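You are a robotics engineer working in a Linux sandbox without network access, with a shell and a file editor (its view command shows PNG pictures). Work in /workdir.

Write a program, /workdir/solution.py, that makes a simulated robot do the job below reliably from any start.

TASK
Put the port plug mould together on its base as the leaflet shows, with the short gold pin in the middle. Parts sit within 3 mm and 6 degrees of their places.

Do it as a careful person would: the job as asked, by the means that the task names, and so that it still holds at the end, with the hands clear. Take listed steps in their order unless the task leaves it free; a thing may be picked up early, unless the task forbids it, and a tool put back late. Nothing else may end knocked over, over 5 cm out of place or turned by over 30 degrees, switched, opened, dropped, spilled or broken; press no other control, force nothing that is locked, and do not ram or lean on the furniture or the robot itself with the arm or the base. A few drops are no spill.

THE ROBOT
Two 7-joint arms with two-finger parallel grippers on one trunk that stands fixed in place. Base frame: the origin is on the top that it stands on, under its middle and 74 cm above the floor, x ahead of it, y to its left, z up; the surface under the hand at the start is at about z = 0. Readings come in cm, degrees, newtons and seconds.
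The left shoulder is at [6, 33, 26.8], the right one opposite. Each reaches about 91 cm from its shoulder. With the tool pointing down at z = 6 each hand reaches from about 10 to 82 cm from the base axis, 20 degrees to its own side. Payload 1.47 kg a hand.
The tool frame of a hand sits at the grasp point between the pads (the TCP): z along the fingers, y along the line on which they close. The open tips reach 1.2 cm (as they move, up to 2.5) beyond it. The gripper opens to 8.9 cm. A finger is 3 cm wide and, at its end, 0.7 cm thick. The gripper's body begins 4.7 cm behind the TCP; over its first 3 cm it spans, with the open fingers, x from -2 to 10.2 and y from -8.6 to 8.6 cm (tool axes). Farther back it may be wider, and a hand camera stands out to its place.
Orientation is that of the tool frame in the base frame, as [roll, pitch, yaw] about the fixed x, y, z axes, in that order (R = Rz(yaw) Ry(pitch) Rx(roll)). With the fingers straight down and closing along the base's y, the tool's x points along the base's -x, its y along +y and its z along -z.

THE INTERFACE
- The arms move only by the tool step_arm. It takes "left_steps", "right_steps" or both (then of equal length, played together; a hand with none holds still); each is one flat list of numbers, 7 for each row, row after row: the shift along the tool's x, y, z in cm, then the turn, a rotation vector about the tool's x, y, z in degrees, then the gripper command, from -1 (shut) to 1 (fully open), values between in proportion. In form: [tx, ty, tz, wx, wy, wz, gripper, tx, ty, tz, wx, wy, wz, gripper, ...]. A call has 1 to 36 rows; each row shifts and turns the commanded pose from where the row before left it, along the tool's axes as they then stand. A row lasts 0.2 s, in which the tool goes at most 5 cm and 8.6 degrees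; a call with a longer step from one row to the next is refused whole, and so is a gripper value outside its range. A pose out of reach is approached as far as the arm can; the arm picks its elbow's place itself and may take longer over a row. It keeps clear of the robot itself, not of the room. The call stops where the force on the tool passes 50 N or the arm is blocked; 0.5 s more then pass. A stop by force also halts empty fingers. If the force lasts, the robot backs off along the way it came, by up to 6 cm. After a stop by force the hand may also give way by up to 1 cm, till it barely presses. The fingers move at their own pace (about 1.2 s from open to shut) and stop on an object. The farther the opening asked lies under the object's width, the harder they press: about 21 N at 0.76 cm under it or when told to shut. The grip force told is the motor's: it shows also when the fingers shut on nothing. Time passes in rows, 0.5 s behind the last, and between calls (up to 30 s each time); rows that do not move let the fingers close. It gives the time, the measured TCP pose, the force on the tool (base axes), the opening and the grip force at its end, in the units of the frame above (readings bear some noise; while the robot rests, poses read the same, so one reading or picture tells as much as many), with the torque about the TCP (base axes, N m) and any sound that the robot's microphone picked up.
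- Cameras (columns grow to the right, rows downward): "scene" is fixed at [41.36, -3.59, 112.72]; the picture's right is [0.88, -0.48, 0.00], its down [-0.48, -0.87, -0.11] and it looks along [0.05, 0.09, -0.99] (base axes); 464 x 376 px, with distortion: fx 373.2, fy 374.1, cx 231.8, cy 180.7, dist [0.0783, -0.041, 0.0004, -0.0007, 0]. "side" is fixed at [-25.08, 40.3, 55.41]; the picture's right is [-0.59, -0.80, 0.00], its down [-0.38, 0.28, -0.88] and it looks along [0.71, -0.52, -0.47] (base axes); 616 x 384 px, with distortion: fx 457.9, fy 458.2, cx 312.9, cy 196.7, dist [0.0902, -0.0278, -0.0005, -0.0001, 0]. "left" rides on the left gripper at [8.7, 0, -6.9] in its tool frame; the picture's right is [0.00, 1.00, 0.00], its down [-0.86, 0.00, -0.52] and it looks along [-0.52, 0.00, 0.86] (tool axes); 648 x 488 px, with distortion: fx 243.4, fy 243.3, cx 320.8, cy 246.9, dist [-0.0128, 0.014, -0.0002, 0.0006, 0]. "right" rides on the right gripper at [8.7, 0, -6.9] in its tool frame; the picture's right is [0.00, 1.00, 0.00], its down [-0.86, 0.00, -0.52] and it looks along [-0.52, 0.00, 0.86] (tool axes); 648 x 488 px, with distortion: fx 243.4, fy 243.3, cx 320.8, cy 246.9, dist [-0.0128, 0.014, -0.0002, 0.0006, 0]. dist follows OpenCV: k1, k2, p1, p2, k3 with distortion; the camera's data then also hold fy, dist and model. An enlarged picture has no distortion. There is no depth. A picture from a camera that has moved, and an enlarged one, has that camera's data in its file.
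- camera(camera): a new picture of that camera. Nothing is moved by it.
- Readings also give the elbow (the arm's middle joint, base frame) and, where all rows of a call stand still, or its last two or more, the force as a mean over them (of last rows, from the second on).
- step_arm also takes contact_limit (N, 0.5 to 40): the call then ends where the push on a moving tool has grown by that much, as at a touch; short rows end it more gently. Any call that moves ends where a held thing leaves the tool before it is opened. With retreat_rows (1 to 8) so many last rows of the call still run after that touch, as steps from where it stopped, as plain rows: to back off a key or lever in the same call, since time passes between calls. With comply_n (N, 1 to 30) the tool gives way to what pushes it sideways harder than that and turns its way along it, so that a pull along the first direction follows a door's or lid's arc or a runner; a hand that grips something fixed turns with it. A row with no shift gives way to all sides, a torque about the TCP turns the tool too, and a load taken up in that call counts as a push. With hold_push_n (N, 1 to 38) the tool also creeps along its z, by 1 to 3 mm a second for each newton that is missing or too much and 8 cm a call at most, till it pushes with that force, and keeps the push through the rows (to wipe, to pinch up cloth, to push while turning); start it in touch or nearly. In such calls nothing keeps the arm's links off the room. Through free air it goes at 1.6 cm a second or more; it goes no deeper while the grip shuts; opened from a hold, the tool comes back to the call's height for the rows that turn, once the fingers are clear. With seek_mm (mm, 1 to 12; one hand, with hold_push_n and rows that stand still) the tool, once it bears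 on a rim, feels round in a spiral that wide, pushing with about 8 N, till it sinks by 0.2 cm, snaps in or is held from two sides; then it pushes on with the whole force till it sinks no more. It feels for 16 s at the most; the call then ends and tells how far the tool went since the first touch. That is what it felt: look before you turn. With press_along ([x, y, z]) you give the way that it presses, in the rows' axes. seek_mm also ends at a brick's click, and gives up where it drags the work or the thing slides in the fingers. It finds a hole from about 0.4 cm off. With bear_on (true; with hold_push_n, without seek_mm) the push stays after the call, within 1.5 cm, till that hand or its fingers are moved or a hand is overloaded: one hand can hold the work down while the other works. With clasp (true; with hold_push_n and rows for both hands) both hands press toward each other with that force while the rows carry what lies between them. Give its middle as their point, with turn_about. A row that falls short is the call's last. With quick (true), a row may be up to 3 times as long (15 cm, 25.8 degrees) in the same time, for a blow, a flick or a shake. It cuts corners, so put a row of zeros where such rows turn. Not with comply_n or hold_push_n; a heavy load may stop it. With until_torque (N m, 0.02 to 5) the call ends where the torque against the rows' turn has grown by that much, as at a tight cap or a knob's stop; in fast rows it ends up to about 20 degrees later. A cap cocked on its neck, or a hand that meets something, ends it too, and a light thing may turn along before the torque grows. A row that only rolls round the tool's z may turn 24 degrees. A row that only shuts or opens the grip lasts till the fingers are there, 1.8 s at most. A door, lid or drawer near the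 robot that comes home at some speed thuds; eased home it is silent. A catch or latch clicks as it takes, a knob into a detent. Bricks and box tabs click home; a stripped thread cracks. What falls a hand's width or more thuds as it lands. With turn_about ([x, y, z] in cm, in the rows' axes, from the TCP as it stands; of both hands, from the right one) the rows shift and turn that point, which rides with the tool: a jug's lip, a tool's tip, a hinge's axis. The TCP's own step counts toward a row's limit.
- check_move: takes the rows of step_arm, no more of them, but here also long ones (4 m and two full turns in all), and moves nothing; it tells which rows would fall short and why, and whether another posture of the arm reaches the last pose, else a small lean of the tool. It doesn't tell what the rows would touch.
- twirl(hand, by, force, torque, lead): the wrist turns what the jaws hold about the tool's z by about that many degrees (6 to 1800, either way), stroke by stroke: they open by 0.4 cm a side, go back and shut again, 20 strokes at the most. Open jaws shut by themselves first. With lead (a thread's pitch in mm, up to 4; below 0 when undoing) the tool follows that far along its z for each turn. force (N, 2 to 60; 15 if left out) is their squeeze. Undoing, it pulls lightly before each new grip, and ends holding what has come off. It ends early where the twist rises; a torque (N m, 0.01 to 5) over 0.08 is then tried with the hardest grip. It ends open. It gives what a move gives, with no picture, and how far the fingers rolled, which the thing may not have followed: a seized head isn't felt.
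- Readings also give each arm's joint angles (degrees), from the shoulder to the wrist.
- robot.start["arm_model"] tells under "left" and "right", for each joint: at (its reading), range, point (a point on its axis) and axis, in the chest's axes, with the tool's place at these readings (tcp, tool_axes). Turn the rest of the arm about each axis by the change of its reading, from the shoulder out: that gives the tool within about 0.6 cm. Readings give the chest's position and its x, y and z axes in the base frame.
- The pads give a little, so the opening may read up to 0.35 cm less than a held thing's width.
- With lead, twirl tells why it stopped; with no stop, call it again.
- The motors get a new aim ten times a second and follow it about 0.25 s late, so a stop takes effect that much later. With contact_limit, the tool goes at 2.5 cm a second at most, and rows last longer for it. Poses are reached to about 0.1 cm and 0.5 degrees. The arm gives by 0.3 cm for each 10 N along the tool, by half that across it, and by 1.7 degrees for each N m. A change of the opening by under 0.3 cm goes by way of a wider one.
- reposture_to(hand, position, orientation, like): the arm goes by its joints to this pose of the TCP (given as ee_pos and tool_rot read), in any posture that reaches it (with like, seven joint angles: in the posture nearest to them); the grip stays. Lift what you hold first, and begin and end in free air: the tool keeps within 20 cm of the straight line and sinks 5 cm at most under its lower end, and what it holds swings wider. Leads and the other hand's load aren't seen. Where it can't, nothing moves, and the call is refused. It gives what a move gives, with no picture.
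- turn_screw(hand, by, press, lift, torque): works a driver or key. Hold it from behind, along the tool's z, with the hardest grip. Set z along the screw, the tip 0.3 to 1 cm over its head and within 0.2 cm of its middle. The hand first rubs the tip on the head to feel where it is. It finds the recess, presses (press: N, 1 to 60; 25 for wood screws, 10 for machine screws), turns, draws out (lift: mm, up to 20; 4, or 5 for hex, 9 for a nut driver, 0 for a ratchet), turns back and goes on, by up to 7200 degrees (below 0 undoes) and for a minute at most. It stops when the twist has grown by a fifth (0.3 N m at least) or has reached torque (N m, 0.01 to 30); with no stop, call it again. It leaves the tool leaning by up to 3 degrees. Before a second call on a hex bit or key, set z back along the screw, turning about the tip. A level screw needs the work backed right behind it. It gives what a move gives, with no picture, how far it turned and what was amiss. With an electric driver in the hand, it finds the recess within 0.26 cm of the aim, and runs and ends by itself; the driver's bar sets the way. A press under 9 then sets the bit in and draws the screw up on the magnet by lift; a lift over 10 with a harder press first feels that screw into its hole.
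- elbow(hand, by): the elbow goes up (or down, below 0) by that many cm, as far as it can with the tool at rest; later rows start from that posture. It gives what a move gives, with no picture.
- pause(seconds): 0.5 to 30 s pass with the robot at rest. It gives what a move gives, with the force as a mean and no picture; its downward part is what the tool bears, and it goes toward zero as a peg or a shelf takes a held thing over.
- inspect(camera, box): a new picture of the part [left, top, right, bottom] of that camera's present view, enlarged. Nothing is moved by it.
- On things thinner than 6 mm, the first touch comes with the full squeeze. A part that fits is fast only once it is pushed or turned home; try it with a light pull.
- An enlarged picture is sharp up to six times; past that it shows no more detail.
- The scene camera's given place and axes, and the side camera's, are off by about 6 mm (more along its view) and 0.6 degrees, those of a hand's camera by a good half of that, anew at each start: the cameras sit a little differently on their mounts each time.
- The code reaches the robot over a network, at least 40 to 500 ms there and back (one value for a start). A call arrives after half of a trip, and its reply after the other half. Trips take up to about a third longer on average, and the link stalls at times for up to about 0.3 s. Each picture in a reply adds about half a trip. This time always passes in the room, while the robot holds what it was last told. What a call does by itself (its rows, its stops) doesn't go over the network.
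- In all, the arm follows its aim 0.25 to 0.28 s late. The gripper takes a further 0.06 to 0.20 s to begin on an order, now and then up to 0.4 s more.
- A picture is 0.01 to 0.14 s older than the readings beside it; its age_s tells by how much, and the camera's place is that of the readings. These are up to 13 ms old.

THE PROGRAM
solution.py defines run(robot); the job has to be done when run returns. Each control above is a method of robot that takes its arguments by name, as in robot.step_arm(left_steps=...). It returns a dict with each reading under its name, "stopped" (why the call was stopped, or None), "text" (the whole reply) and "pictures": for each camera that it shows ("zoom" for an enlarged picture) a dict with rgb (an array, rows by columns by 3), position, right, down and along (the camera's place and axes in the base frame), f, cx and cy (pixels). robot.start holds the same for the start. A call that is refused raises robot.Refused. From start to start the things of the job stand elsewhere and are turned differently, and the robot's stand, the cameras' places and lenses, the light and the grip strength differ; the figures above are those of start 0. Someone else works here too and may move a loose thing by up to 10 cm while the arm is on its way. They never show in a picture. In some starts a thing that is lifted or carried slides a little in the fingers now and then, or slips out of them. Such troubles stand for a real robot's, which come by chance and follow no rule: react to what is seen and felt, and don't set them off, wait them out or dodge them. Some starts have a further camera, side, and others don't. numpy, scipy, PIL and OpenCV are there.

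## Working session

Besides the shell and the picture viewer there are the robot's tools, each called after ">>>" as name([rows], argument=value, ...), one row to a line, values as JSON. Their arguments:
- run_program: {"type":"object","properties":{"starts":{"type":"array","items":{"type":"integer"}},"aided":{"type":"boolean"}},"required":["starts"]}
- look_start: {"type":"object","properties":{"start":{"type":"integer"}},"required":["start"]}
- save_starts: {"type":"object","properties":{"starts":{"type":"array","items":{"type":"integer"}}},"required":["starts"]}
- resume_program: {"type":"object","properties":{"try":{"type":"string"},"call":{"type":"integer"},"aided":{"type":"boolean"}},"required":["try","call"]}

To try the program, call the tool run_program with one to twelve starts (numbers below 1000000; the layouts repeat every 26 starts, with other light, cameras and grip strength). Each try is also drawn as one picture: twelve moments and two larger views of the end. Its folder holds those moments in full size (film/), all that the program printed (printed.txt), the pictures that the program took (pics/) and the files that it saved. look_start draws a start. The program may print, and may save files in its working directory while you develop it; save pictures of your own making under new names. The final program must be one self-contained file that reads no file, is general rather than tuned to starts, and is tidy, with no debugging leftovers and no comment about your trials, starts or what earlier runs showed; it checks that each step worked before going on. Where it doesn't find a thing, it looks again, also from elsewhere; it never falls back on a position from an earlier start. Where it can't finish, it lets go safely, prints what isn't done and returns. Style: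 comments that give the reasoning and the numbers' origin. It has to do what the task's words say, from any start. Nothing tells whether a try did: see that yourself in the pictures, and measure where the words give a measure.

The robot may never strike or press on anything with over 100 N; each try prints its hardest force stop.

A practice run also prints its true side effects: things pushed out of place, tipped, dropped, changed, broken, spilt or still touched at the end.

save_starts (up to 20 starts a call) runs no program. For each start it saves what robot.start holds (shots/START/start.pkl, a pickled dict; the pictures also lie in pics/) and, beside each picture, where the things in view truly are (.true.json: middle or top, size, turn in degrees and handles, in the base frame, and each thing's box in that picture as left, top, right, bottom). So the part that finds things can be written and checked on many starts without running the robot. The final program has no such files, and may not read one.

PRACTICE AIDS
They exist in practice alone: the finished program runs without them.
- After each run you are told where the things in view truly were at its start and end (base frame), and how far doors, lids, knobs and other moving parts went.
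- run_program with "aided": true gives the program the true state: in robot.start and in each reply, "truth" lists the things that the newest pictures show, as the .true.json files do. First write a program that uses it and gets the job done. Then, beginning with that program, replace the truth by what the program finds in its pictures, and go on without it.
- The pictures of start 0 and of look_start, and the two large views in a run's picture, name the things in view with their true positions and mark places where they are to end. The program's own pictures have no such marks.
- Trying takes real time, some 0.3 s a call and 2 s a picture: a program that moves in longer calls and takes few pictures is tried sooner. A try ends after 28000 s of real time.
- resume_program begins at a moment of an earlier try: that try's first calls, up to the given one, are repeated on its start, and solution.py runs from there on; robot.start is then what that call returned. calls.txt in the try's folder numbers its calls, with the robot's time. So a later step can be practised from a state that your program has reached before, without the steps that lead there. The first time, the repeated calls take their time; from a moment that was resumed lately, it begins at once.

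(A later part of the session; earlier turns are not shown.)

```bash
cd /workdir; cat src/00* 2>/dev/null; cat src/10_geometry.py src/20_parts.py src/25_body.py
```

```text
import contextlib
import functools
import itertools
import math

import cv2
import numpy as np
from scipy.spatial.transform import Rotation


# ---------------------------------------------------------------------------
# Poses: 4 x 4 matrices in the robot's base frame, in cm and degrees
# ---------------------------------------------------------------------------

def frame(rotation=None, place=(0, 0, 0)):
    pose = np.eye(4)
    if rotation is not None:
        pose[:3, :3] = rotation
    pose[:3, 3] = place
    return pose


def shift(x=0.0, y=0.0, z=0.0):
    return frame(place=(x, y, z))


def turn(axis, degrees):
    i = "xyz".index(axis)
    j, k = (i + 1) % 3, (i + 2) % 3
    pose = np.eye(4)
    pose[j, j] = pose[k, k] = math.cos(math.radians(degrees))
    pose[k, j] = math.sin(math.radians(degrees))
    pose[j, k] = -pose[k, j]
    return pose


def flat(x, y, yaw=0.0, z=0.0):
    return shift(x, y, z) @ turn("z", yaw)


def inverse(pose):
    return frame(pose[:3, :3].T, -pose[:3, :3].T @ pose[:3, 3])


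def moved(pose, points):
    return np.asarray(points, float) @ pose[:3, :3].T + pose[:3, 3]


def nudged(pose, step, pivot):
    """The pose shifted by step[:3] and turned by step[3:] (radians) about the pivot."""
    spin = cv2.Rodrigues(np.array(step[3:], float))[0]
    return frame(spin, pivot + step[:3] - spin @ pivot) @ pose


def twist(rotation):
    """Rotation vector in degrees."""
    return Rotation.from_matrix(rotation[..., :3, :3]).as_rotvec(degrees=True)


def yaw_of(pose):
    return math.degrees(math.atan2(pose[1, 0], pose[0, 0]))


def lean_of(pose):
    return math.degrees(math.acos(np.clip(pose[2, 2], -1, 1)))


def wrapped(degrees, period=360):
    return (degrees + period / 2) % period - period / 2


def length(vectors):
    return np.linalg.norm(vectors, axis=-1)


def grid(*axes):
    return np.stack(np.meshgrid(*axes, indexing="ij"), -1).reshape(-1, len(axes))


def spaced(low, high, step):
    return np.linspace(low, high, int(math.ceil((high - low) / step)) + 1)


def cross(a, b):
    """np.cross, without its overhead on small arrays."""
    i, j = [1, 2, 0], [2, 0, 1]
    return a[..., i] * b[..., j] - a[..., j] * b[..., i]


class Shape:
    """Solids that hide and block things, and the edges that show on them.

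    boxes: x0, x1, y0, y1, z0, z1     rods: x, y, radius, z0, z1
    balls: x, y, z, radius            rims: x, y, radius, z (circles that show)
    hoops: radius, z, the wire's radius (rings of round wire about the z axis, which show but hide nothing)
    """

    def __init__(self, boxes=(), rods=(), balls=(), rims=(), hoops=()):
        self.boxes = np.array(boxes, float).reshape(-1, 3, 2)
        self.rods = np.array(rods, float).reshape(-1, 5)
        self.balls = np.array(balls, float).reshape(-1, 4)
        self.rims, self.hoops = list(rims), list(hoops)
        self._creases = self._corners = self._skin = None

    @staticmethod
    def _along(a, b, count):
        a, b = np.array(a, float), np.array(b, float)
        share = (np.arange(count)[:, None] + 1) / (count + 1)
        return np.hstack([a + share * (b - a), np.tile((b - a) / length(b - a), (count, 1))])

    @staticmethod
    def _round(x, y, radius, z):
        t = np.linspace(0, 2 * np.pi, 16 if radius < 0.6 else 32, endpoint=False)
        c, s, zero = np.cos(t), np.sin(t), 0 * t
        return np.column_stack([x + radius * c, y + radius * s, z + zero, -s, c, zero])

    def edges(self, eye):
        """Points on the edges, seen from the eye, and the edges' directions there."""
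        if self._creases is None:
            lines = [(a, b) for box in self.boxes for a, b in itertools.combinations(grid(*box), 2) if np.sum(a != b) == 1]
            self._creases = [self._along(a, b, int(np.clip(2.5 * math.dist(a, b), 3, 30))) for a, b in lines]
            self._creases += [self._round(*rim) for rim in self.rims]
        parts = list(self._creases)
        for radius, z, wire in self.hoops:
            core = self._round(0, 0, radius, z)
            aside = cross(core[:, 3:], eye - core[:, :3])
            aside = np.hstack([wire * aside / length(aside)[:, None], 0 * aside])
            parts += [core + aside, core - aside]
        for x, y, radius, z0, z1 in self.rods:
            away = math.hypot(eye[0] - x, eye[1] - y)
            # A very short rod stands for a chamfer, which has no straight sides.
            if away > 2 * radius and z1 - z0 > 0.35:
                toward, side = math.atan2(eye[1] - y, eye[0] - x), math.acos(radius / away)
                for t in (toward + side, toward - side):
                    at = (x + radius * math.cos(t), y + radius * math.sin(t))
                    parts.append(self._along((*at, z0), (*at, z1), int(np.clip(4 * (z1 - z0), 3, 16))))
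        parts = np.vstack(parts)
        return parts[:, :3], parts[:, 3:]

    def hides(self, points, eye, grow=0.0):
        """Which of the points lie behind or inside a solid, seen from the eye."""
        start, way = points[:, None], (eye - points)[:, None] + 1e-9
        hidden = np.zeros(len(points), bool)
        if len(self.boxes):
            a, b = (self.boxes[:, :, 0] - grow - start) / way, (self.boxes[:, :, 1] + grow - start) / way
            enter, leave = np.minimum(a, b).max(2), np.maximum(a, b).min(2)
            hidden |= (np.maximum(enter, 0) < np.minimum(leave, 1)).any(1)
        if len(self.rods):
            off, speed = start[..., :2] - self.rods[:, :2], (way[..., :2] ** 2).sum(2)
            nearest = -(off * way[..., :2]).sum(2) / speed
            half = np.sqrt(np.maximum(nearest ** 2 - ((off ** 2).sum(2) - (self.rods[:, 2] + grow) ** 2) / speed, 0))
            a = (self.rods[:, 3] - grow - start[..., 2]) / way[..., 2]
            b = (self.rods[:, 4] + grow - start[..., 2]) / way[..., 2]
            enter = np.maximum(nearest - half, np.minimum(a, b))
            leave = np.minimum(nearest + half, np.maximum(a, b))
            hidden |= (np.maximum(enter, 0) < np.minimum(leave, 1)).any(1)
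        if len(self.balls):
            off = self.balls[:, :3] - start
            share = np.clip((off * way).sum(2) / (way ** 2).sum(2), 0, 1)
            hidden |= (length(off - share[..., None] * way) < self.balls[:, 3] + grow).any(1)
        return hidden

    def distance(self, points):
        """How far each point is from the nearest solid (below 0 inside it)."""
        points = np.asarray(points)[..., None, :]
        nearest = np.full(points.shape[:-2], np.inf)
        overs = []
        if len(self.boxes):
            overs.append(np.maximum(self.boxes[:, :, 0] - points, points - self.boxes[:, :, 1]))
        if len(self.rods):
            height = np.maximum(self.rods[:, 3] - points[..., 2], points[..., 2] - self.rods[:, 4])
            overs.append(np.stack([length(points[..., :2] - self.rods[:, :2]) - self.rods[:, 2], height], -1))
        for over in overs:
            nearest = np.minimum(nearest, (length(np.maximum(over, 0)) + np.minimum(over.max(-1), 0)).min(-1))
        if len(self.balls):
            nearest = np.minimum(nearest, (length(points - self.balls[:, :3]) - self.balls[:, 3]).min(-1))
        return nearest

    def corners(self):
        """The corners of the boxes, and twelve points round each end of each rod."""
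        if self._corners is None:
            t = np.arange(12) * np.pi / 6
            self._corners = np.vstack([grid(*box) for box in self.boxes] + [
                np.column_stack([x + radius * np.cos(t), y + radius * np.sin(t), z + 0 * t])
                for x, y, radius, *ends in self.rods for z in ends])
        return self._corners

    def skin(self):
        """Points on the surface, closer together than a finger is thick (0.7 cm)."""
        if self._skin is None:
            parts = []
            for box in self.boxes:
                points = grid(*[spaced(low, high, 0.65) for low, high in box])
                parts.append(points[((points == box[:, 0]) | (points == box[:, 1])).any(1)])
            for x, y, radius, z0, z1 in self.rods:
                t, z = grid(spaced(0, 2 * np.pi, min(0.5 / radius, np.pi / 4))[1:], spaced(z0, z1, 0.65)).T
                parts.append(np.column_stack([x + radius * np.cos(t), y + radius * np.sin(t), z]))
            self._skin = np.vstack(parts)
        return self._skin


class Thing:
    """A shape at a pose."""

    def __init__(self, shape, pose=None):
        self.shape, self.pose = shape, np.eye(4) if pose is None else pose

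    def hides(self, points, eye, grow=0.0):
        back = inverse(self.pose)
        return self.shape.hides(moved(back, points), moved(back, eye), grow)

    def distance(self, points):
        return self.shape.distance(moved(inverse(self.pose), points))


# ---------------------------------------------------------------------------
# The kit. Sizes were measured on close pictures from a calibrated hand camera.
# Each thing's origin is the middle of its foot; x is the mould's long way.
# ---------------------------------------------------------------------------

# Tints as log(R/G), log(B/G), log brightness. WOOD is the table's usual one; the
# others are relative to the table's in the same picture, in light and in shade.
WOOD = np.array([0.21, -0.29])
COLOURS = {
    "wood": [(0, 0, 0), (0.03, -0.03, -0.6), (-0.06, 0.1, 0.1)],
    "dark": [(-0.19, 0.3, -1.0)],
    "grey": [(-0.19, 0.28, -0.2)],
    "white": [(-0.19, 0.26, 0.35)],
    "blue": [(-0.7, 0.77, 0), (-0.45, 0.6, 0)],
    "green": [(-0.72, -0.11, -0.3), (-0.45, 0.0, -0.2)],
    "red": [(0.76, 0.14, 0), (0.45, 0.2, 0), (0.1, 0.24, 0.1)],
    "yellow": [(0.03, -0.7, 0), (0.03, -1.2, -0.2)],
    "copper": [(0.3, -0.3, -0.2), (0.6, -0.5, -0.6)],
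}
METAL = ("dark", "grey", "white")
# How far a hand camera may sit off its given place: cm, then radians.
MOUNT_ERROR = np.array([0.3, 0.3, 0.5, 0.006, 0.006, 0.006])

PILLARS = [(x, y) for x in (-6.2, 6.2) for y in (-1.7, 1.7)]
GUIDES = [(-3.7, 0), (3.7, 0)]
CAVITIES = [(-2.0, 0), (2.0, 0)]
MIDDLE = [(0, 0)]
PILLAR_TOP = 11.2


class Kind:
    """What a part looks like, and how it is held: across its y, by its top."""

    def __init__(self, name, shape, colours, width=0.0, bite=0.0):
        self.name, self.shape, self.colours = name, shape, colours
        self.width = width    # between the pads
        self.bite = bite      # how far the finger tips reach down its sides
        corners = shape.corners()
        self.height = corners[:, 2].max()
        self.radius = length(corners[:, :2]).max()
        self.round = not len(shape.boxes)
        # How it may rest: standing, and for a tall part also lying, with its middle as low as can be.
        self.rests = [np.eye(4)]
        if self.height > 1.5 * corners[:, 0].max() > 0.5:
            tipped = [turn("y", angle) @ shift(z=-self.height / 2) for angle in range(75, 106)]
            self.rests.append(shift(z=min(-moved(pose, corners)[:, 2].min() for pose in tipped))
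                              @ max(tipped, key=lambda pose: moved(pose, corners)[:, 2].min()))


class Part(Thing):
    def __init__(self, kind, pose, foot=0.0):
        super().__init__(kind.shape, pose)
        self.kind = kind
        self.foot = foot    # the height over the table of what it rests on

    @property
    def upright(self):
        return lean_of(self.pose) < 45

    @property
    def middle(self):
        return moved(self.pose, (0, 0, self.kind.height / 2))

    def resting(self):
        """Its pose, brought to the height at which it ought to rest."""
        return shift(z=self.foot - moved(self.pose, self.shape.corners())[:, 2].min()) @ self.pose

    def twins(self):
        """The resting poses that are all one for this part, with its y level."""
        if self.upright:
            return [self.resting() @ turn("z", yaw) for yaw in range(0, 360, 15 if self.kind.round else 180)]
        flips = (0, 180) if self.kind in (SPRING, SPACER) else (0,)
        return [nudged(self.resting(), np.radians([0, 0, 0, 0, 0, yaw]), self.middle) for yaw in flips]


def holes(places, radius, z):
    return [(x, y, radius, z) for x, y in places]


def plate(name, size, colours, bores, bite):
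    x, y, z = size
    rims = [rim for places, radius in bores for rim in holes(places, radius, z)]
    return Kind(name, Shape([(-x / 2, x / 2, -y / 2, y / 2, 0, z)], rims=rims), colours, y, bite)


def pin(name, height, colours):
    shape = Shape(rods=[(0, 0, 0.7, 0, 0.4), (0, 0, 0.4, 0.4, height - 0.3), (0, 0, 0.26, height - 0.3, height)],
                  rims=[(0, 0, 0.7, 0), (0, 0, 0.7, 0.4), (0, 0, 0.27, height)])
    return Kind(name, shape, colours, 0.8, 1.9)


# The base's edges are bevelled, so its outline shows a little lower than its top.
BASE = Kind("base", Shape(
    [(-9.94, 9.94, -4.7, 4.7, 0, 1.44)],
    rods=[(x, y, 0.49, 1.6, 10.5) for x, y in PILLARS] + [(x, y, 0.39, 1.6, 5.4) for x, y in GUIDES]
    + [(x, y, 0.29, PILLAR_TOP - 0.3, PILLAR_TOP) for x, y in PILLARS],
    rims=holes(PILLARS, 0.295, PILLAR_TOP) + holes(GUIDES, 0.23, 5.88)), METAL)
RACK_HOLES = [(x, 0) for x in (-6.75, -2.25, 2.25, 6.75)]
RACK_FLOOR = 2.6
RACK = plate("pin rack", (18.05, 4.44, 4.0), ("white", "grey"), [(RACK_HOLES, 0.75)], 0)
# The leaflet is an A3 board that leans back over its flat foot; its origin is on its front edge.
LEAFLET = Shape([(-21, 21, 0, 30.2, -0.1, 0)])
LEAFLET_STANCE = shift(z=0.25) @ turn("x", 90 - 28.8)
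LEAFLET_FOOT = Shape([(-21, 21, 0, 18.5, 0, 0.25)])
# The base is screwed to the table. In its frame, with y toward the leaflet, the top runs between
# these corners; the wall rises behind the high y, and a partition beyond the low x.
TABLE_LOW, TABLE_HIGH = np.array([-61.5, -39.4]), np.array([61.5, 49.2])

EJECTOR = plate("ejector plate", (9.4, 5.6, 1.2), ("dark", "grey"), [(GUIDES, 0.45), (CAVITIES + MIDDLE, 0.75)], 1.0)
GOLD_PIN = pin("gold pin", 5.6, ("yellow", "copper"))
STEEL_PIN = pin("ejector pin", 6.8, METAL)
RETAINER = plate("retainer plate", (9.4, 5.6, 1.0), ("blue",), [(GUIDES + CAVITIES + MIDDLE, 0.445)], 0.82)
SPRING = Kind("spring", Shape(rods=[(0, 0, 0.755, 0, 2.02)], rims=[(0, 0, 0.8, 0.16)], hoops=[(0.655, 2.1, 0.115)]),
              ("yellow",), 1.54, 1.15)
SPACER = plate("spacer block", (2.6, 5.6, 4.6), METAL, [([(0, -1.7), (0, 1.7)], 0.57)], 1.4)
CORE = plate("core plate", (15, 5.6, 1.8), ("white", "grey"), [(PILLARS, 0.55), (MIDDLE, 0.44), (CAVITIES, 1.03)], 1.5)
INSERT = Kind("core insert", Shape(rods=[(0, 0, 1.0, 0, 0.8), (0, 0, 0.83, 0.8, 1.88), (0, 0, 0.69, 1.88, 2.0)],
                                   rims=[(0, 0, 1.0, 0.16), (0, 0, 1.0, 0.8), (0, 0, 0.7, 2.0), (0, 0, 0.455, 2.0)]),
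              ("copper",), 1.66, 0.9)
CAVITY = plate("cavity plate", (15, 5.6, 2.2), ("green",), [(PILLARS, 0.565), (MIDDLE, 0.665)], 1.8)
COVER = plate("cover plate", (15, 5.6, 1.2), ("red",), [(PILLARS, 0.565), (MIDDLE, 0.665)], 1.0)
BUSH = Kind("sprue bush", Shape(rods=[(0, 0, 0.6, 0, 3.4), (0, 0, 1.29, 3.4, 4.46), (0, 0, 1.14, 4.46, 4.6)],
                                rims=[(0, 0, 0.6, 0.2), (0, 0, 1.29, 3.4), (0, 0, 1.15, 4.6), (0, 0, 0.345, 4.6)]),
            METAL, 2.6, 1.0)
RING = Kind("locating ring", Shape(rods=[(0, 0, 2.48, 0, 1.15)], rims=[(0, 0, 2.45, 0), (0, 0, 2.45, 1.15), (0, 0, 1.46, 1.15)]),
            ("dark", "grey"), 5.0, 0.95)


class Step:
    """One part's seat: x along its host's long way, and heights over the table.

    The host is the thing whose holes or pins say where the part must go; entry is the
    height of the part's foot at which it first meets them.
    """

    def __init__(self, kind, x, foot, entry, host=BASE):
        self.kind, self.x, self.foot, self.entry, self.host = kind, x, foot, entry, host


# The leaflet's order. The gold pin goes in before the longer two, which would stand in the fingers' way.
STEPS = [
    Step(EJECTOR, 0, 1.6, 5.9),
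    Step(GOLD_PIN, 0, 2.4, 2.8, EJECTOR),
    Step(STEEL_PIN, -2.0, 2.4, 2.8, EJECTOR), Step(STEEL_PIN, 2.0, 2.4, 2.8, EJECTOR),
    Step(RETAINER, 0, 2.8, 9.2, EJECTOR),
    Step(SPRING, -3.7, 3.8, 5.9), Step(SPRING, 3.7, 3.8, 5.9),
    Step(SPACER, -6.2, 1.6, PILLAR_TOP), Step(SPACER, 6.2, 1.6, PILLAR_TOP),
    Step(CORE, 0, 6.2, PILLAR_TOP),
    Step(INSERT, -2.0, 7.2, 9.2, CORE), Step(INSERT, 2.0, 7.2, 9.2, CORE),
    Step(CAVITY, 0, 8.0, PILLAR_TOP),
    Step(COVER, 0, 10.2, PILLAR_TOP),
    Step(BUSH, 0, 8.0, 11.4, COVER),
    Step(RING, 0, 11.4, 12.6, BUSH),
]


# ---------------------------------------------------------------------------
# The robot's body, measured on pictures of it from the fixed cameras
# ---------------------------------------------------------------------------

HANDS = ("left", "right")
FULL_OPENING = 8.88
WRIST = 24.7    # from the TCP back to the flange's axis crossing
WRIST_REACH = 72.2    # from the shoulder to that crossing, at the most
# Balls that cover the right arm with all joints at 0 (the left is its mirror image):
# the link they ride on (0 is the fixed foot), x, y, z from the shoulder, radius.
ARM_BALLS = np.array([
    (0, 0, 0, -24, 6.3), (0, 0, 0, -19, 5.4), (0, 0, 0, -14, 5.4), (0, 0, 0, -8, 5.4),
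    (1, 0, 0, 0, 5.5), (1, 0, -2, 0, 5.5),
    (2, 0, 7.5, 0, 5.5), (2, 0, 7, 5, 5.2), (2, 0, 4, 10, 5), (2, 0, 8, 14, 4.2), (2, 0, 0, 14, 5),
    (3, 0, 0, 20, 5), (3, 2.5, 0, 25, 5), (3, 5.25, 0, 29.3, 5), (3, 5.25, 2, 29.3, 5),
    (4, 5.25, -7, 29.3, 5), (4, 3, -6.5, 34, 5), (4, -2.5, 0, 36, 4.8), (4, -1, -3, 39, 4.5), (4, -2.5, 0, 43, 4.5),
    (5, -2.5, 0, 48, 4.5), (5, -2.5, -3, 52, 4), (5, -2.5, -7, 57, 3.2), (5, -2.5, -7, 63.5, 3.8),
    (6, -2.5, 0, 63.5, 4.8), (6, -10.1, 0, 63.5, 4.8), (6, -10.1, 0, 69, 4.8)])
# Between the arms stands a mast on a round foot and a bracket; it leans away from the table.
MAST = Shape([(-4, 7.35, -2.65, 2.65, 8.8, 10.9), (-3.7, 3.7, -3.1, 3.1, 4.5, 6.4)],
             rods=[(0, 0, 5.0, 0, 4.5), (0, 0, 2.8, 6.4, 8.8), (-7.3, 0, 3.9, 7.5, 12.3)],
             balls=[(-0.3 - 0.26 * rise, 0, 11 + rise, max(2.1, rise / 9)) for rise in range(0, 76, 2)])


def finger_tips(opening):
    """How far the tips reach beyond the TCP: each finger swings on a 5.5 cm link."""
    return math.sqrt(5.5 ** 2 - (opening / 2 - 0.9) ** 2) - 2.97


def gripper(opening):
    """The hand's shape in the tool frame."""
    y, tip = opening / 2, finger_tips(opening)
    finger = [(-1.6, 1.6, y, y + 0.7, tip - 4.1, tip),                    # pad
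              (-0.9, 0.9, y + 0.7, y + 1.3, tip - 4.1, tip - 0.9),        # its back
              (-1.5, 1.5, y + 0.3, y + 2.5, tip - 5.6, tip - 3.7),        # knuckles
              (-1.5, 1.5, y + 0.3, y + 3.9, tip - 8.5, tip - 5.2)]
    mirrored = [(x0, x1, -y1, -y0, z0, z1) for x0, x1, y0, y1, z0, z1 in finger]
    body = [(-2.0, 2.0, -5.0, 5.0, -7.7, -4.7), (-3.0, 3.0, -5.6, 5.6, -10.5, -7.7), (-3.8, 3.8, -5.6, 5.6, -17, -10.5),
            (-5.7, -3.6, -1.7, 1.7, -12.6, -8.2), (3.0, 8.0, -1.2, 1.2, -12.6, -8.4),    # a plug, the camera's strut
            (7.6, 8.6, -1.25, 1.25, -9.6, -7.0), (8.6, 11.0, -1.25, 1.25, -9.6, -6.3)]   # the camera
    return Shape(finger + mirrored + body)


def fingers_and_nose(opening):
    """The part of the hand that its own camera can see."""
    return Shape(gripper(opening).boxes[:9])


class Chain:
    """One arm's kinematics, for many postures at once (n x 7 joint angles)."""

    def __init__(self, start, hand):
        model = start["arm_model"][hand]
        chest = frame(np.array(start["chest axes"], float).T, start["chest position"])
        self.at, self.range = np.array(model["at"], float), np.array(model["range"], float)
        self.points = moved(chest, model["point"])
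        self.axes = np.array(model["axis"]) @ chest[:3, :3].T
        self.axes /= length(self.axes)[:, None]
        self.skews = np.array([np.cross(np.eye(3), axis) for axis in self.axes])
        self.rest = chest @ frame(Rotation.from_matrix(np.array(model["tool_axes"]).T).as_matrix(), model["tcp"])
        self.shoulder, self.side = self.points[0], 1 if hand == "right" else -1
        self.refused = np.zeros((0, 7))    # postures that the controller would not take
        self.link_of, self.radii = ARM_BALLS[:, 0].astype(int), ARM_BALLS[:, 4]
        centres = np.column_stack([ARM_BALLS[:, 1:4] * (1, self.side, 1) + self.shoulder, np.ones(len(ARM_BALLS))])
        self.centres = np.linalg.solve(self.links(np.zeros((1, 7)))[0, self.link_of], centres[..., None])

    def links(self, postures):
        """How the foot and each link have moved from where the model describes them."""
        angles = np.radians(postures - self.at)[..., None, None]
        joints = np.tile(np.eye(4), (len(postures), 8, 1, 1))
        spins = np.eye(3) + np.sin(angles) * self.skews + (1 - np.cos(angles)) * (self.skews @ self.skews)
        joints[:, 1:, :3, :3] = spins
        joints[:, 1:, :3, 3] = self.points - (spins @ self.points[..., None])[..., 0]
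        for i in range(2, 8):
            joints[:, i] = joints[:, i - 1] @ joints[:, i]
        return joints

    def refuse(self, *postures):
        self.refused = np.vstack([self.refused, *postures])

    def tools(self, postures):
        return self.links(postures)[:, 7] @ self.rest

    def balls(self, postures):
        return (self.links(postures)[:, self.link_of] @ self.centres)[..., :3, 0]

    def solve(self, goals, postures, swivel=True):
        """Postures near the given ones that reach the goals, and which of them do.

        Without swivel the third joint stays as given, which settles the elbow's place.
        """
        postures = np.array(postures, float)
        busy = np.arange(len(postures))
        # Stay 8 degrees off the joints' ends, where the controller swings the elbow about.
        low, high = self.range[:, 0] + 8, self.range[:, 1] - 8
        for _ in range(40):
            links = self.links(postures[busy])
            tools = links[:, 7] @ self.rest
            # A radian weighs as much as 30 cm, about the hand's length.
            errors = np.hstack([goals[busy, :3, 3] - tools[:, :3, 3],
                                30 * np.radians(twist(goals[busy, :3, :3] @ tools[:, :3, :3].transpose(0, 2, 1)))])
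            open_ = length(errors) > 0.02
            busy, links, tools, errors = busy[open_], links[open_, :7], tools[open_], errors[open_]
            if not len(busy):
                break
            axes = (links[..., :3, :3] @ self.axes[..., None])[..., 0]
            points = (links[..., :3, :3] @ self.points[..., None])[..., 0] + links[..., :3, 3]
            effect = np.concatenate([cross(axes, tools[:, None, :3, 3] - points), 30 * axes], 2)
            effect[:, 2] *= swivel
            steps = (effect @ np.linalg.solve(effect.transpose(0, 2, 1) @ effect + np.eye(6), errors[..., None]))[..., 0]
            steps /= np.maximum(1, np.abs(steps).max(1, keepdims=True) / 0.4)
            postures[busy] = np.clip(postures[busy] + np.degrees(steps), low, high)
        return postures, ~np.isin(np.arange(len(postures)), busy)

    def guesses(self, goals, swivel):
        """Elbow-up postures that face the goals, to start solving from."""
        wrists = goals[:, :3, 3] - WRIST * goals[:, :3, 2] - self.shoulder
        facing = np.degrees(np.arctan2(wrists[:, 1], wrists[:, 0]))
        # The last joint reads 0 with the camera on the hand's far side; the tool's y tells its heading.
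        heading = np.degrees(np.arctan2(goals[:, 0, 1], -goals[:, 1, 1]))
        out = length(wrists[:, :2])
        postures = np.zeros((len(goals), 7))
        postures[:, 0] = facing * self.side - swivel
        postures[:, 1] = np.interp(out, (10, 40, 70), (-45, 0, 60))
        postures[:, 2] = swivel
        postures[:, 3] = np.interp(out, (10, 40, 70), (165, 125, 50))
        postures[:, 5] = 60
        postures[:, 6] = wrapped(facing - heading) * self.side
        return postures
```

```bash
cd /workdir; cat src/30_vision.py
```

```text
# ---------------------------------------------------------------------------
# Seeing: colour says where a thing may be, its edges say exactly where it is
# ---------------------------------------------------------------------------

class View:
    """One picture as that of an ideal pinhole camera, with what stood in its way."""

    def __init__(self, picture, mount, blockers, wood=None, told=None):
        given = frame(Rotation.from_matrix(np.column_stack(
            [picture["right"], picture["down"], picture["along"]])).as_matrix(), picture["position"])
        self.told = given if told is None else told
        self.pose = self.told @ mount    # the mount is how the camera really sits, off its told pose
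        self.blockers = list(blockers)
        self.f = float(picture["f"])
        # The given centre counts from a pixel's corner, OpenCV from its middle.
        self.centre = np.array([picture["cx"], picture["cy"]], float) - 0.5
        self.rgb = np.ascontiguousarray(picture["rgb"])
        self.size = np.array(self.rgb.shape[1::-1])
        if np.any(picture.get("dist", 0)):
            real, ideal = (np.array([[self.f, 0, self.centre[0]], [0, fy, self.centre[1]], [0, 0, 1]])
                           for fy in (picture.get("fy", self.f), self.f))
            maps = cv2.initUndistortRectifyMap(real, np.array(picture["dist"], float), None, ideal,
                                               tuple(int(n) for n in self.size), cv2.CV_32FC1)
            self.rgb = cv2.remap(self.rgb, *maps, cv2.INTER_CUBIC, borderMode=cv2.BORDER_REPLICATE)
        self._wood, self._slopes, self._colours, self._covered = wood, {}, None, None

    @property
    def eye(self):
        return self.pose[:3, 3]

    def project(self, points):
        """Pixels of the points, and which of them fall inside the picture."""
        local = (points - self.eye) @ self.pose[:3, :3]
        pixels = self.f * local[..., :2] / np.maximum(local[..., 2:], 1e-3) + self.centre
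        return pixels, (local[..., 2] > 1) & (pixels > 2).all(-1) & (pixels < self.size - 3).all(-1)

    def zoom_at(self, point):
        """Pixels for each cm at that point."""
        return self.f / max((point - self.eye) @ self.pose[:3, 2], 1)

    def flow(self, points):
        """How each point's pixel moves with the point: n x 2 x 3."""
        local = (points - self.eye) @ self.pose[:3, :3]
        axes = self.pose[:3, :3].T
        return (axes[:2] - (local[:, :2] / local[:, 2:])[..., None] * axes[2]) * (self.f / local[:, 2, None, None])

    def sees(self, points, others=()):
        seen = self.project(points)[1]
        # The robot's outline is known to some mm only, the measured things' exactly.
        for things, grow in ((self.blockers, 0.1), (others, -0.02)):
            for thing in things:
                seen[seen] = ~thing.hides(points[seen], self.eye, grow)
        return seen

    def slopes(self, blur=0.8):
        """Gradients of the three colours; the root evens out dark and bright parts."""
        if blur not in self._slopes:
            image = cv2.GaussianBlur(np.sqrt(self.rgb.astype(np.float32) + 8) * 20, (0, 0), blur)
            self._slopes[blur] = [cv2.Sobel(image, cv2.CV_32F, *way, scale=blur / 6.4) for way in ((1, 0), (0, 1))]
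        return self._slopes[blur]

    def tints(self):
        """log(R/G), log(B/G) and log brightness of each pixel."""
        image = cv2.GaussianBlur(self.rgb.astype(np.float32), (0, 0), 0.7) + 5
        red, green, blue = cv2.split(np.log(image))
        return cv2.merge([red - green, blue - green, np.log(image.mean(2))])

    @property
    def wood(self):
        """The table's tint in this picture: it stands for the camera's cast and exposure."""
        if self._wood is None or len(self._wood) < 3:
            tints = self.tints()
            if self._wood is None:
                # Straight ahead of the robot, bare table is most of what there is to see.
                points = grid(spaced(15, 70, 1), spaced(-18, 18, 1), [0])
                x, y = self.project(points[self.sees(points)])[0].astype(int).T
                self._wood = np.median(tints[y, x, :2], 0) if len(x) else WOOD
            tints = tints[::4, ::4].reshape(-1, 3)
            tints = tints[tints[:, 2] > np.median(tints[:, 2]) - 0.5]
            near = length(tints[:, :2] - self._wood) < 0.07
            self._wood = np.median(tints[near], 0) if near.mean() > 0.02 else np.append(self._wood, np.median(tints[:, 2]))
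        return self._wood

    def colours(self):
        """Each pixel's place in COLOURS."""
        if self._colours is None:
            tints = self.tints() - self.wood.astype(np.float32)
            nearest = np.full(tints.shape[:2], np.inf, np.float32)
            self._colours = np.zeros(tints.shape[:2], np.uint8)
            for index, samples in enumerate(COLOURS.values()):
                for red, blue, bright in samples:
                    # Light changes brightness much more than tint, so brightness counts little.
                    gap = (tints[..., 0] - red) ** 2 + (tints[..., 1] - blue) ** 2 + 0.03 * (tints[..., 2] - bright) ** 2
                    self._colours[gap < nearest] = index
                    nearest = np.minimum(nearest, gap)
        return self._colours

    def coloured(self, points, names):
        """1 where a point shows one of these colours, 0 where another, NaN where it's unseen."""
        if self._covered is None:
            # One ray for each square of 6 pixels tells where the robot or the leaflet is in the way.
            rows, columns = (np.arange(2.5, n + 3, 6) for n in self.size[::-1])
            rays = np.insert((grid(rows, columns)[:, ::-1] - self.centre) / self.f, 2, 1, axis=1) @ self.pose[:3, :3].T
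            ends = self.eye + rays * (self.eye[2] / np.maximum(-rays[:, 2:], 0.2))
            self._covered = np.zeros(len(ends), bool)
            for thing in self.blockers:
                self._covered[~self._covered] = thing.hides(ends[~self._covered], self.eye, 0.2)
            self._covered = self._covered.reshape(len(rows), -1)
        pixels, inside = self.project(points)
        x, y = np.moveaxis(np.clip(np.rint(pixels), 0, self.size - 1).astype(int), -1, 0)
        wanted = np.array([name in names for name in COLOURS], np.float32)
        return np.where(inside & ~self._covered[y // 6, x // 6], wanted[self.colours()[y, x]], np.float32(np.nan))


def outline(thing, view, others=()):
    """The thing's edge points that the view sees: places, pixels and normals in the picture."""
    eye = moved(inverse(thing.pose), view.eye)
    local, along = thing.shape.edges(eye)
    points, along = moved(thing.pose, local), along @ thing.pose[:3, :3].T
    keep = ~thing.shape.hides(local, eye, -0.02) & (points[:, 2] > 0.15)
    # An edge along the table or the base is blurred by its contact shadow, so it is left out.
    if thing.pose[2, 3] < 2 and lean_of(thing.pose) < 45:
        keep &= local[:, 2] > 0.02
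    keep[keep] = view.sees(points[keep], others)
    points, along = points[keep], along[keep]
    way = np.einsum("nij,nj->ni", view.flow(points), along)
    keep = length(way) > 0.15 * view.zoom_at(thing.pose[:3, 3])
    return points[keep], view.project(points[keep])[0], (way[:, ::-1] * (-1, 1))[keep] / length(way[keep])[:, None]


def nearest_edges(view, pixels, normals, reach):
    """How far along each normal the best edge lies (in pixels), and whether there is one."""
    steps = np.arange(-math.ceil(reach) - 1, math.ceil(reach) + 1.1, 0.5)
    x, y = (pixels[:, :, None] + normals[:, :, None] * steps).astype(np.float32).transpose(1, 0, 2)
    gx, gy = (cv2.remap(slope, x, y, cv2.INTER_CUBIC) for slope in view.slopes())
    nx, ny = normals[:, None, :1], normals[:, None, 1:]
    across, along = length(gx * nx + gy * ny), length(gy * nx - gx * ny)
    before, here, after = across[:, :-2], across[:, 1:-1], across[:, 2:]
    # Grain makes slopes of up to about 2.5; a true edge is steeper and runs the right way.
    peak = (here >= before) & (here > after) & (here > 1.7 * along[:, 1:-1]) & (here > 2.5)
    best = (peak * np.sqrt(here) * np.exp(-1.4 * (steps[1:-1] / reach) ** 2)).argmax(1)
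    pick = np.arange(len(pixels)), best
    before, here, after = before[pick], here[pick], after[pick]
    return steps[1:-1][best] + 0.25 * (before - after) / np.minimum(before - 2 * here + after, -1e-6), peak[pick]


def freedom(xy=0.0, z=0.0, lean=0.0, yaw=0.0):
    """How far (cm, degrees) a fit may take a pose from the expected one; 0 holds it."""
    return np.maximum([xy, xy, z, math.radians(lean), math.radians(lean), math.radians(yaw)], 1e-6)


class Fit:
    """A pose found by its edges, and the share of the visible edges that bear it out."""

    def __init__(self, pose, share=0.0, count=0):
        self.pose, self.share, self.count = pose, share, count


def fit(thing, views, loose, others=(), reach=0.3, about=None, mount=None):
    """Draws the thing's edges onto those in the views, searching ever more narrowly.

    loose counts along and about the axes of the pose about (else level ones at the thing's foot).
    With a mount, the views' camera mount is fitted too, and changed in place.
    """
    now = Thing(thing.shape, thing.pose)
    about = shift(*thing.pose[:3, 3]) if about is None else about
    pivot, axes = about[:3, 3], about[:3, :3]
    stiff = 1 / np.concatenate([loose, MOUNT_ERROR if mount is not None else np.full(6, 1e-6)]) ** 2
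    total = np.zeros(12)
    for narrowing in (1, 1, 0.5, 0.25, 0.12, 0.06, 0.06):
        rows, gaps, widths, count = [], [], [], 0
        for view in views:
            points, pixels, normals = outline(now, view, others)
            if len(points):
                # Bevels make the shapes uncertain by some 0.3 mm, however close the view.
                width = np.clip(max(reach * narrowing, 0.06) * view.zoom_at(pivot), 2, 30)
                gap, found = nearest_edges(view, pixels, normals, width)
                pull = np.einsum("ni,nij->nj", normals, view.flow(points))
                rows.append(np.hstack([pull @ axes, cross(points - pivot, pull) @ axes, -pull @ view.pose[:3, :3],
                                       -cross(points - view.eye, pull) @ view.pose[:3, :3]])[found])
                gaps.append(gap[found])
                widths.append(np.full(found.sum(), width / 4))
                count += len(points)
        if sum(map(len, gaps)) < 6:
            return Fit(now.pose)
        rows, gaps, widths = np.vstack(rows), np.concatenate(gaps), np.concatenate(widths)
        step = np.zeros(12)
        for _ in range(5):
            # Neighbouring points err together, so each counts as if it were 5 widths uncertain.
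            weighted = rows.T / (widths ** 2 + (gaps - rows @ step) ** 2) / 25
            step = np.linalg.solve(weighted @ rows + np.diag(stiff), weighted @ gaps - stiff * total)
        total += step
        now.pose = nudged(now.pose, np.append(axes @ step[:3], axes @ step[3:6]), pivot)
        if mount is not None:
            mount[:] = mount @ nudged(np.eye(4), step[6:], np.zeros(3))
            for view in views:
                view.pose = view.told @ mount
    return Fit(now.pose, np.sum(np.abs(gaps - rows @ step) < 2.4 * widths) / count, count)


def fit_held(part, view, tool, others=()):
    """Where a held part is: most likely as it was, or else slid down between the pads and perhaps swung.

    One picture tells little of how far off a small part is, so the fit must not shift it along the pads.
    """
    along, across = cross(tool[:3, 1], np.array([0, 0, 1.0])), tool[:3, 1]
    pads = frame(Rotation.from_matrix(np.column_stack([along, across, cross(along, across)])).as_matrix(),
                 moved(tool, (0, 0, finger_tips(part.kind.width) - part.kind.bite / 2)))
    still = fit(part, [view], np.array([0.03, 0.06, 0.06, 0.01, 0.025, 0.012]), others, 0.2, pads)
    if still.share > 0.9:
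        return still
    slid = max((fit(Thing(part.shape, pads @ shift(z=-drop) @ turn("y", swing) @ inverse(pads) @ part.pose),
                    [view], np.array([0.04, 0.06, 0.2, 0.01, 0.06, 0.012]), others, 0.2, pads)
                for drop in (0, 0.3, 0.6, 0.9, 1.2) for swing in ((0,) if still.share > 0.7 else (0, -6, 6, -12, 12))),
               key=lambda found: found.share)
    return slid if slid.share > max(still.share + 0.12, 0.55) else still


def snap(shape, poses, view, radius, others=()):
    """Slides each pose over a level disc and gives the few that lie best on the view's edges."""
    zoom = view.zoom_at(poses[0][:3, 3])
    size = length(shape.corners()[:, :2]).max()
    blur = next((b for b in (0.8, 1.6, 3.2) if b > zoom * min(radius, size) / 16), 6.4)
    gx, gy = view.slopes(blur)
    step = max(1.5 * blur / zoom, radius / 24)
    slides = grid(*[np.arange(-(radius // step), radius // step + 1) * step] * 2)
    slides = slides[length(slides) <= radius]
    scores = np.zeros((len(poses), len(slides)))
    for i, pose in enumerate(poses):
        points, pixels, normals = (a[::1 + len(a) // 150] for a in outline(Thing(shape, pose), view, others))
        if len(points) < 8:
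            continue
        at = pixels[:, :, None] + view.flow(points)[:, :, :2] @ slides.T
        x, y = at.astype(np.float32).transpose(1, 0, 2)
        dx, dy = cv2.remap(gx, x, y, cv2.INTER_LINEAR), cv2.remap(gy, x, y, cv2.INTER_LINEAR)
        nx, ny = normals.T.astype(np.float32)[:, :, None, None]
        across, along = ((dx * nx + dy * ny) ** 2).sum(2), ((dy * nx - dx * ny) ** 2).sum(2)
        # Any clear edge counts about 1, so that one glaring edge can't outvote the rest.
        scores[i] = ((across - along) / (across + along + 60)).sum(0) / (len(points) + 10)
    best, floor = [], max(0.7 * scores.max(), 0)
    while len(best) < 3 and scores.max() > floor:
        i, j = np.unravel_index(scores.argmax(), scores.shape)
        best.append(shift(*slides[j]) @ poses[i])
        scores[:, length(slides - slides[j]) < 2.5 * step] = 0
    return best or [poses[len(poses) // 2]]


def spots(kind, rest, view, low, high, most):
    """The level poses between low and high where the view shows a patch of the kind's colours and size.

    rest is the attitude in which it stands or lies on the table.
    """
    corners = moved(rest, kind.shape.corners())
    # Seen aslant, a patch is centred on the part's middle. The base's is that of its plate alone.
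    top = BASE.shape.boxes[0, 2, 1] if kind is BASE else corners[:, 2].max() / 2
    upright_round = kind.round and lean_of(rest) < 1
    cell = 0.25 if kind.radius < 3 else 0.5
    xs, ys = (np.arange(a, b, cell) for a, b in zip(low, high))
    patch = view.coloured(grid(xs, ys, [top]), kind.colours).reshape(len(xs), len(ys))
    half = int((length(corners[:, :2]).max() + 1.5) / cell)
    best, best_yaw = np.zeros(patch.shape, np.float32), np.zeros(patch.shape)
    for yaw in [0] if upright_round else range(0, 360 if kind.round else 180, 15):
        inside = np.zeros((2 * half + 1,) * 2, np.uint8)
        hull = cv2.convexHull(np.rint(moved(turn("z", yaw), corners)[:, 1::-1] / cell + half).astype(np.int32))
        cv2.fillConvexPoly(inside, hull, 1)
        around = cv2.dilate(inside, np.ones((5, 5), np.uint8)) - inside
        # What is unseen counts a little against the patch, so a half hidden thing still shows.
        score = (cv2.filter2D(np.nan_to_num(patch, nan=0.3), -1, inside / inside.sum())
                 - 0.8 * cv2.filter2D(np.nan_to_num(patch, nan=0.4), -1, around / around.sum()))
        best_yaw[score > best] = yaw
        best = np.maximum(best, score)
    found = []
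    while len(found) < most and best.max() > 0.2:
        i, j = np.unravel_index(best.argmax(), best.shape)
        found.append(flat(xs[i], ys[j], best_yaw[i, j]) @ rest)
        cv2.circle(best, (int(j), int(i)), int(max(1.5, kind.radius / 2) / cell), 0, -1)
    return found


def settle(kind, pose, view, others=(), radius=2.0, swing=15):
    """From a rough pose on the table to a fitted one."""
    turns = [0] if kind.round and lean_of(pose) < 1 else spaced(-swing, swing, 30 / max(kind.radius, 4))
    poses = [nudged(pose, np.radians([0, 0, 0, 0, 0, a]), pose[:3, 3]) for a in turns]
    # Far out, the arm's readings err by up to 2 mm in height. The larger a thing, the better its size tells that.
    loose = freedom(xy=0.5, z=0.03 * kind.radius, yaw=5 * (len(poses) > 1))
    fits = [fit(Thing(kind.shape, pose), [view], loose, others, min(0.3, radius / 2))
            for pose in snap(kind.shape, poses, view, radius, others)]
    return max(fits, key=lambda found: found.share * found.count / (found.count + 20))


def colour_share(part, view, others=()):
    """How much of what the view shows of the part has its colours (NaN if it shows none of it)."""
    eye = moved(inverse(part.pose), view.eye)
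    local = part.shape.skin()
    # Tops show the colour best; a part that isn't upright or has no top to speak of shows it all over.
    if part.upright and part.kind not in (GOLD_PIN, STEEL_PIN):
        local = local[local[:, 2] > part.kind.height - 0.3]
    local = local[~part.shape.hides(local, eye, -0.02)] * (0.8, 0.8, 1)
    points = moved(part.pose, local)
    shown = view.coloured(points[view.sees(points, others)], part.kind.colours)
    shown = shown[~np.isnan(shown)]
    return shown.mean() if len(shown) > 2 else math.nan


def find_leaflet(base, views):
    """The front edge of the leaflet, which faces a long side of the base; None if it isn't seen."""
    board = moved(LEAFLET_STANCE, np.vstack([grid(spaced(-20, 20, 5), [1.2], [0]),
                                             grid([-20, -10, 0, 10, 20], [4, 8, 12, 16, 22, 28], [0])]))
    table = np.vstack([grid(spaced(-20, 20, 5), [-1.2], [0]),
                       moved(LEAFLET_STANCE, grid([-22.2, 22.2], [0.5, 2, 4, 6, 9, 12], [0]))])
    poses = np.array([base @ turn("z", side) @ flat(*place) for side in (0, 180)
                      for place in grid(spaced(-27, 27, 1.5), spaced(18, 32, 1), spaced(-12, 12, 3))])
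    # Each point votes: the table's wood should show round the board, and not on it.
    votes = 0
    for view, (points, sign) in itertools.product(views, ((table, 1), (board, -1))):
        placed = points @ poses[:, :3, :3].transpose(0, 2, 1) + poses[:, None, :3, 3]
        votes += sign * np.nansum(view.coloured(placed, ("wood",)) - 0.5, 1)
    rough = poses[votes.argmax()] @ LEAFLET_STANCE
    found = fit(Thing(LEAFLET, rough), views, freedom(xy=1, yaw=3), reach=1.5)
    return found.pose @ inverse(LEAFLET_STANCE) if votes.max() > 15 and found.count > 40 else None
```

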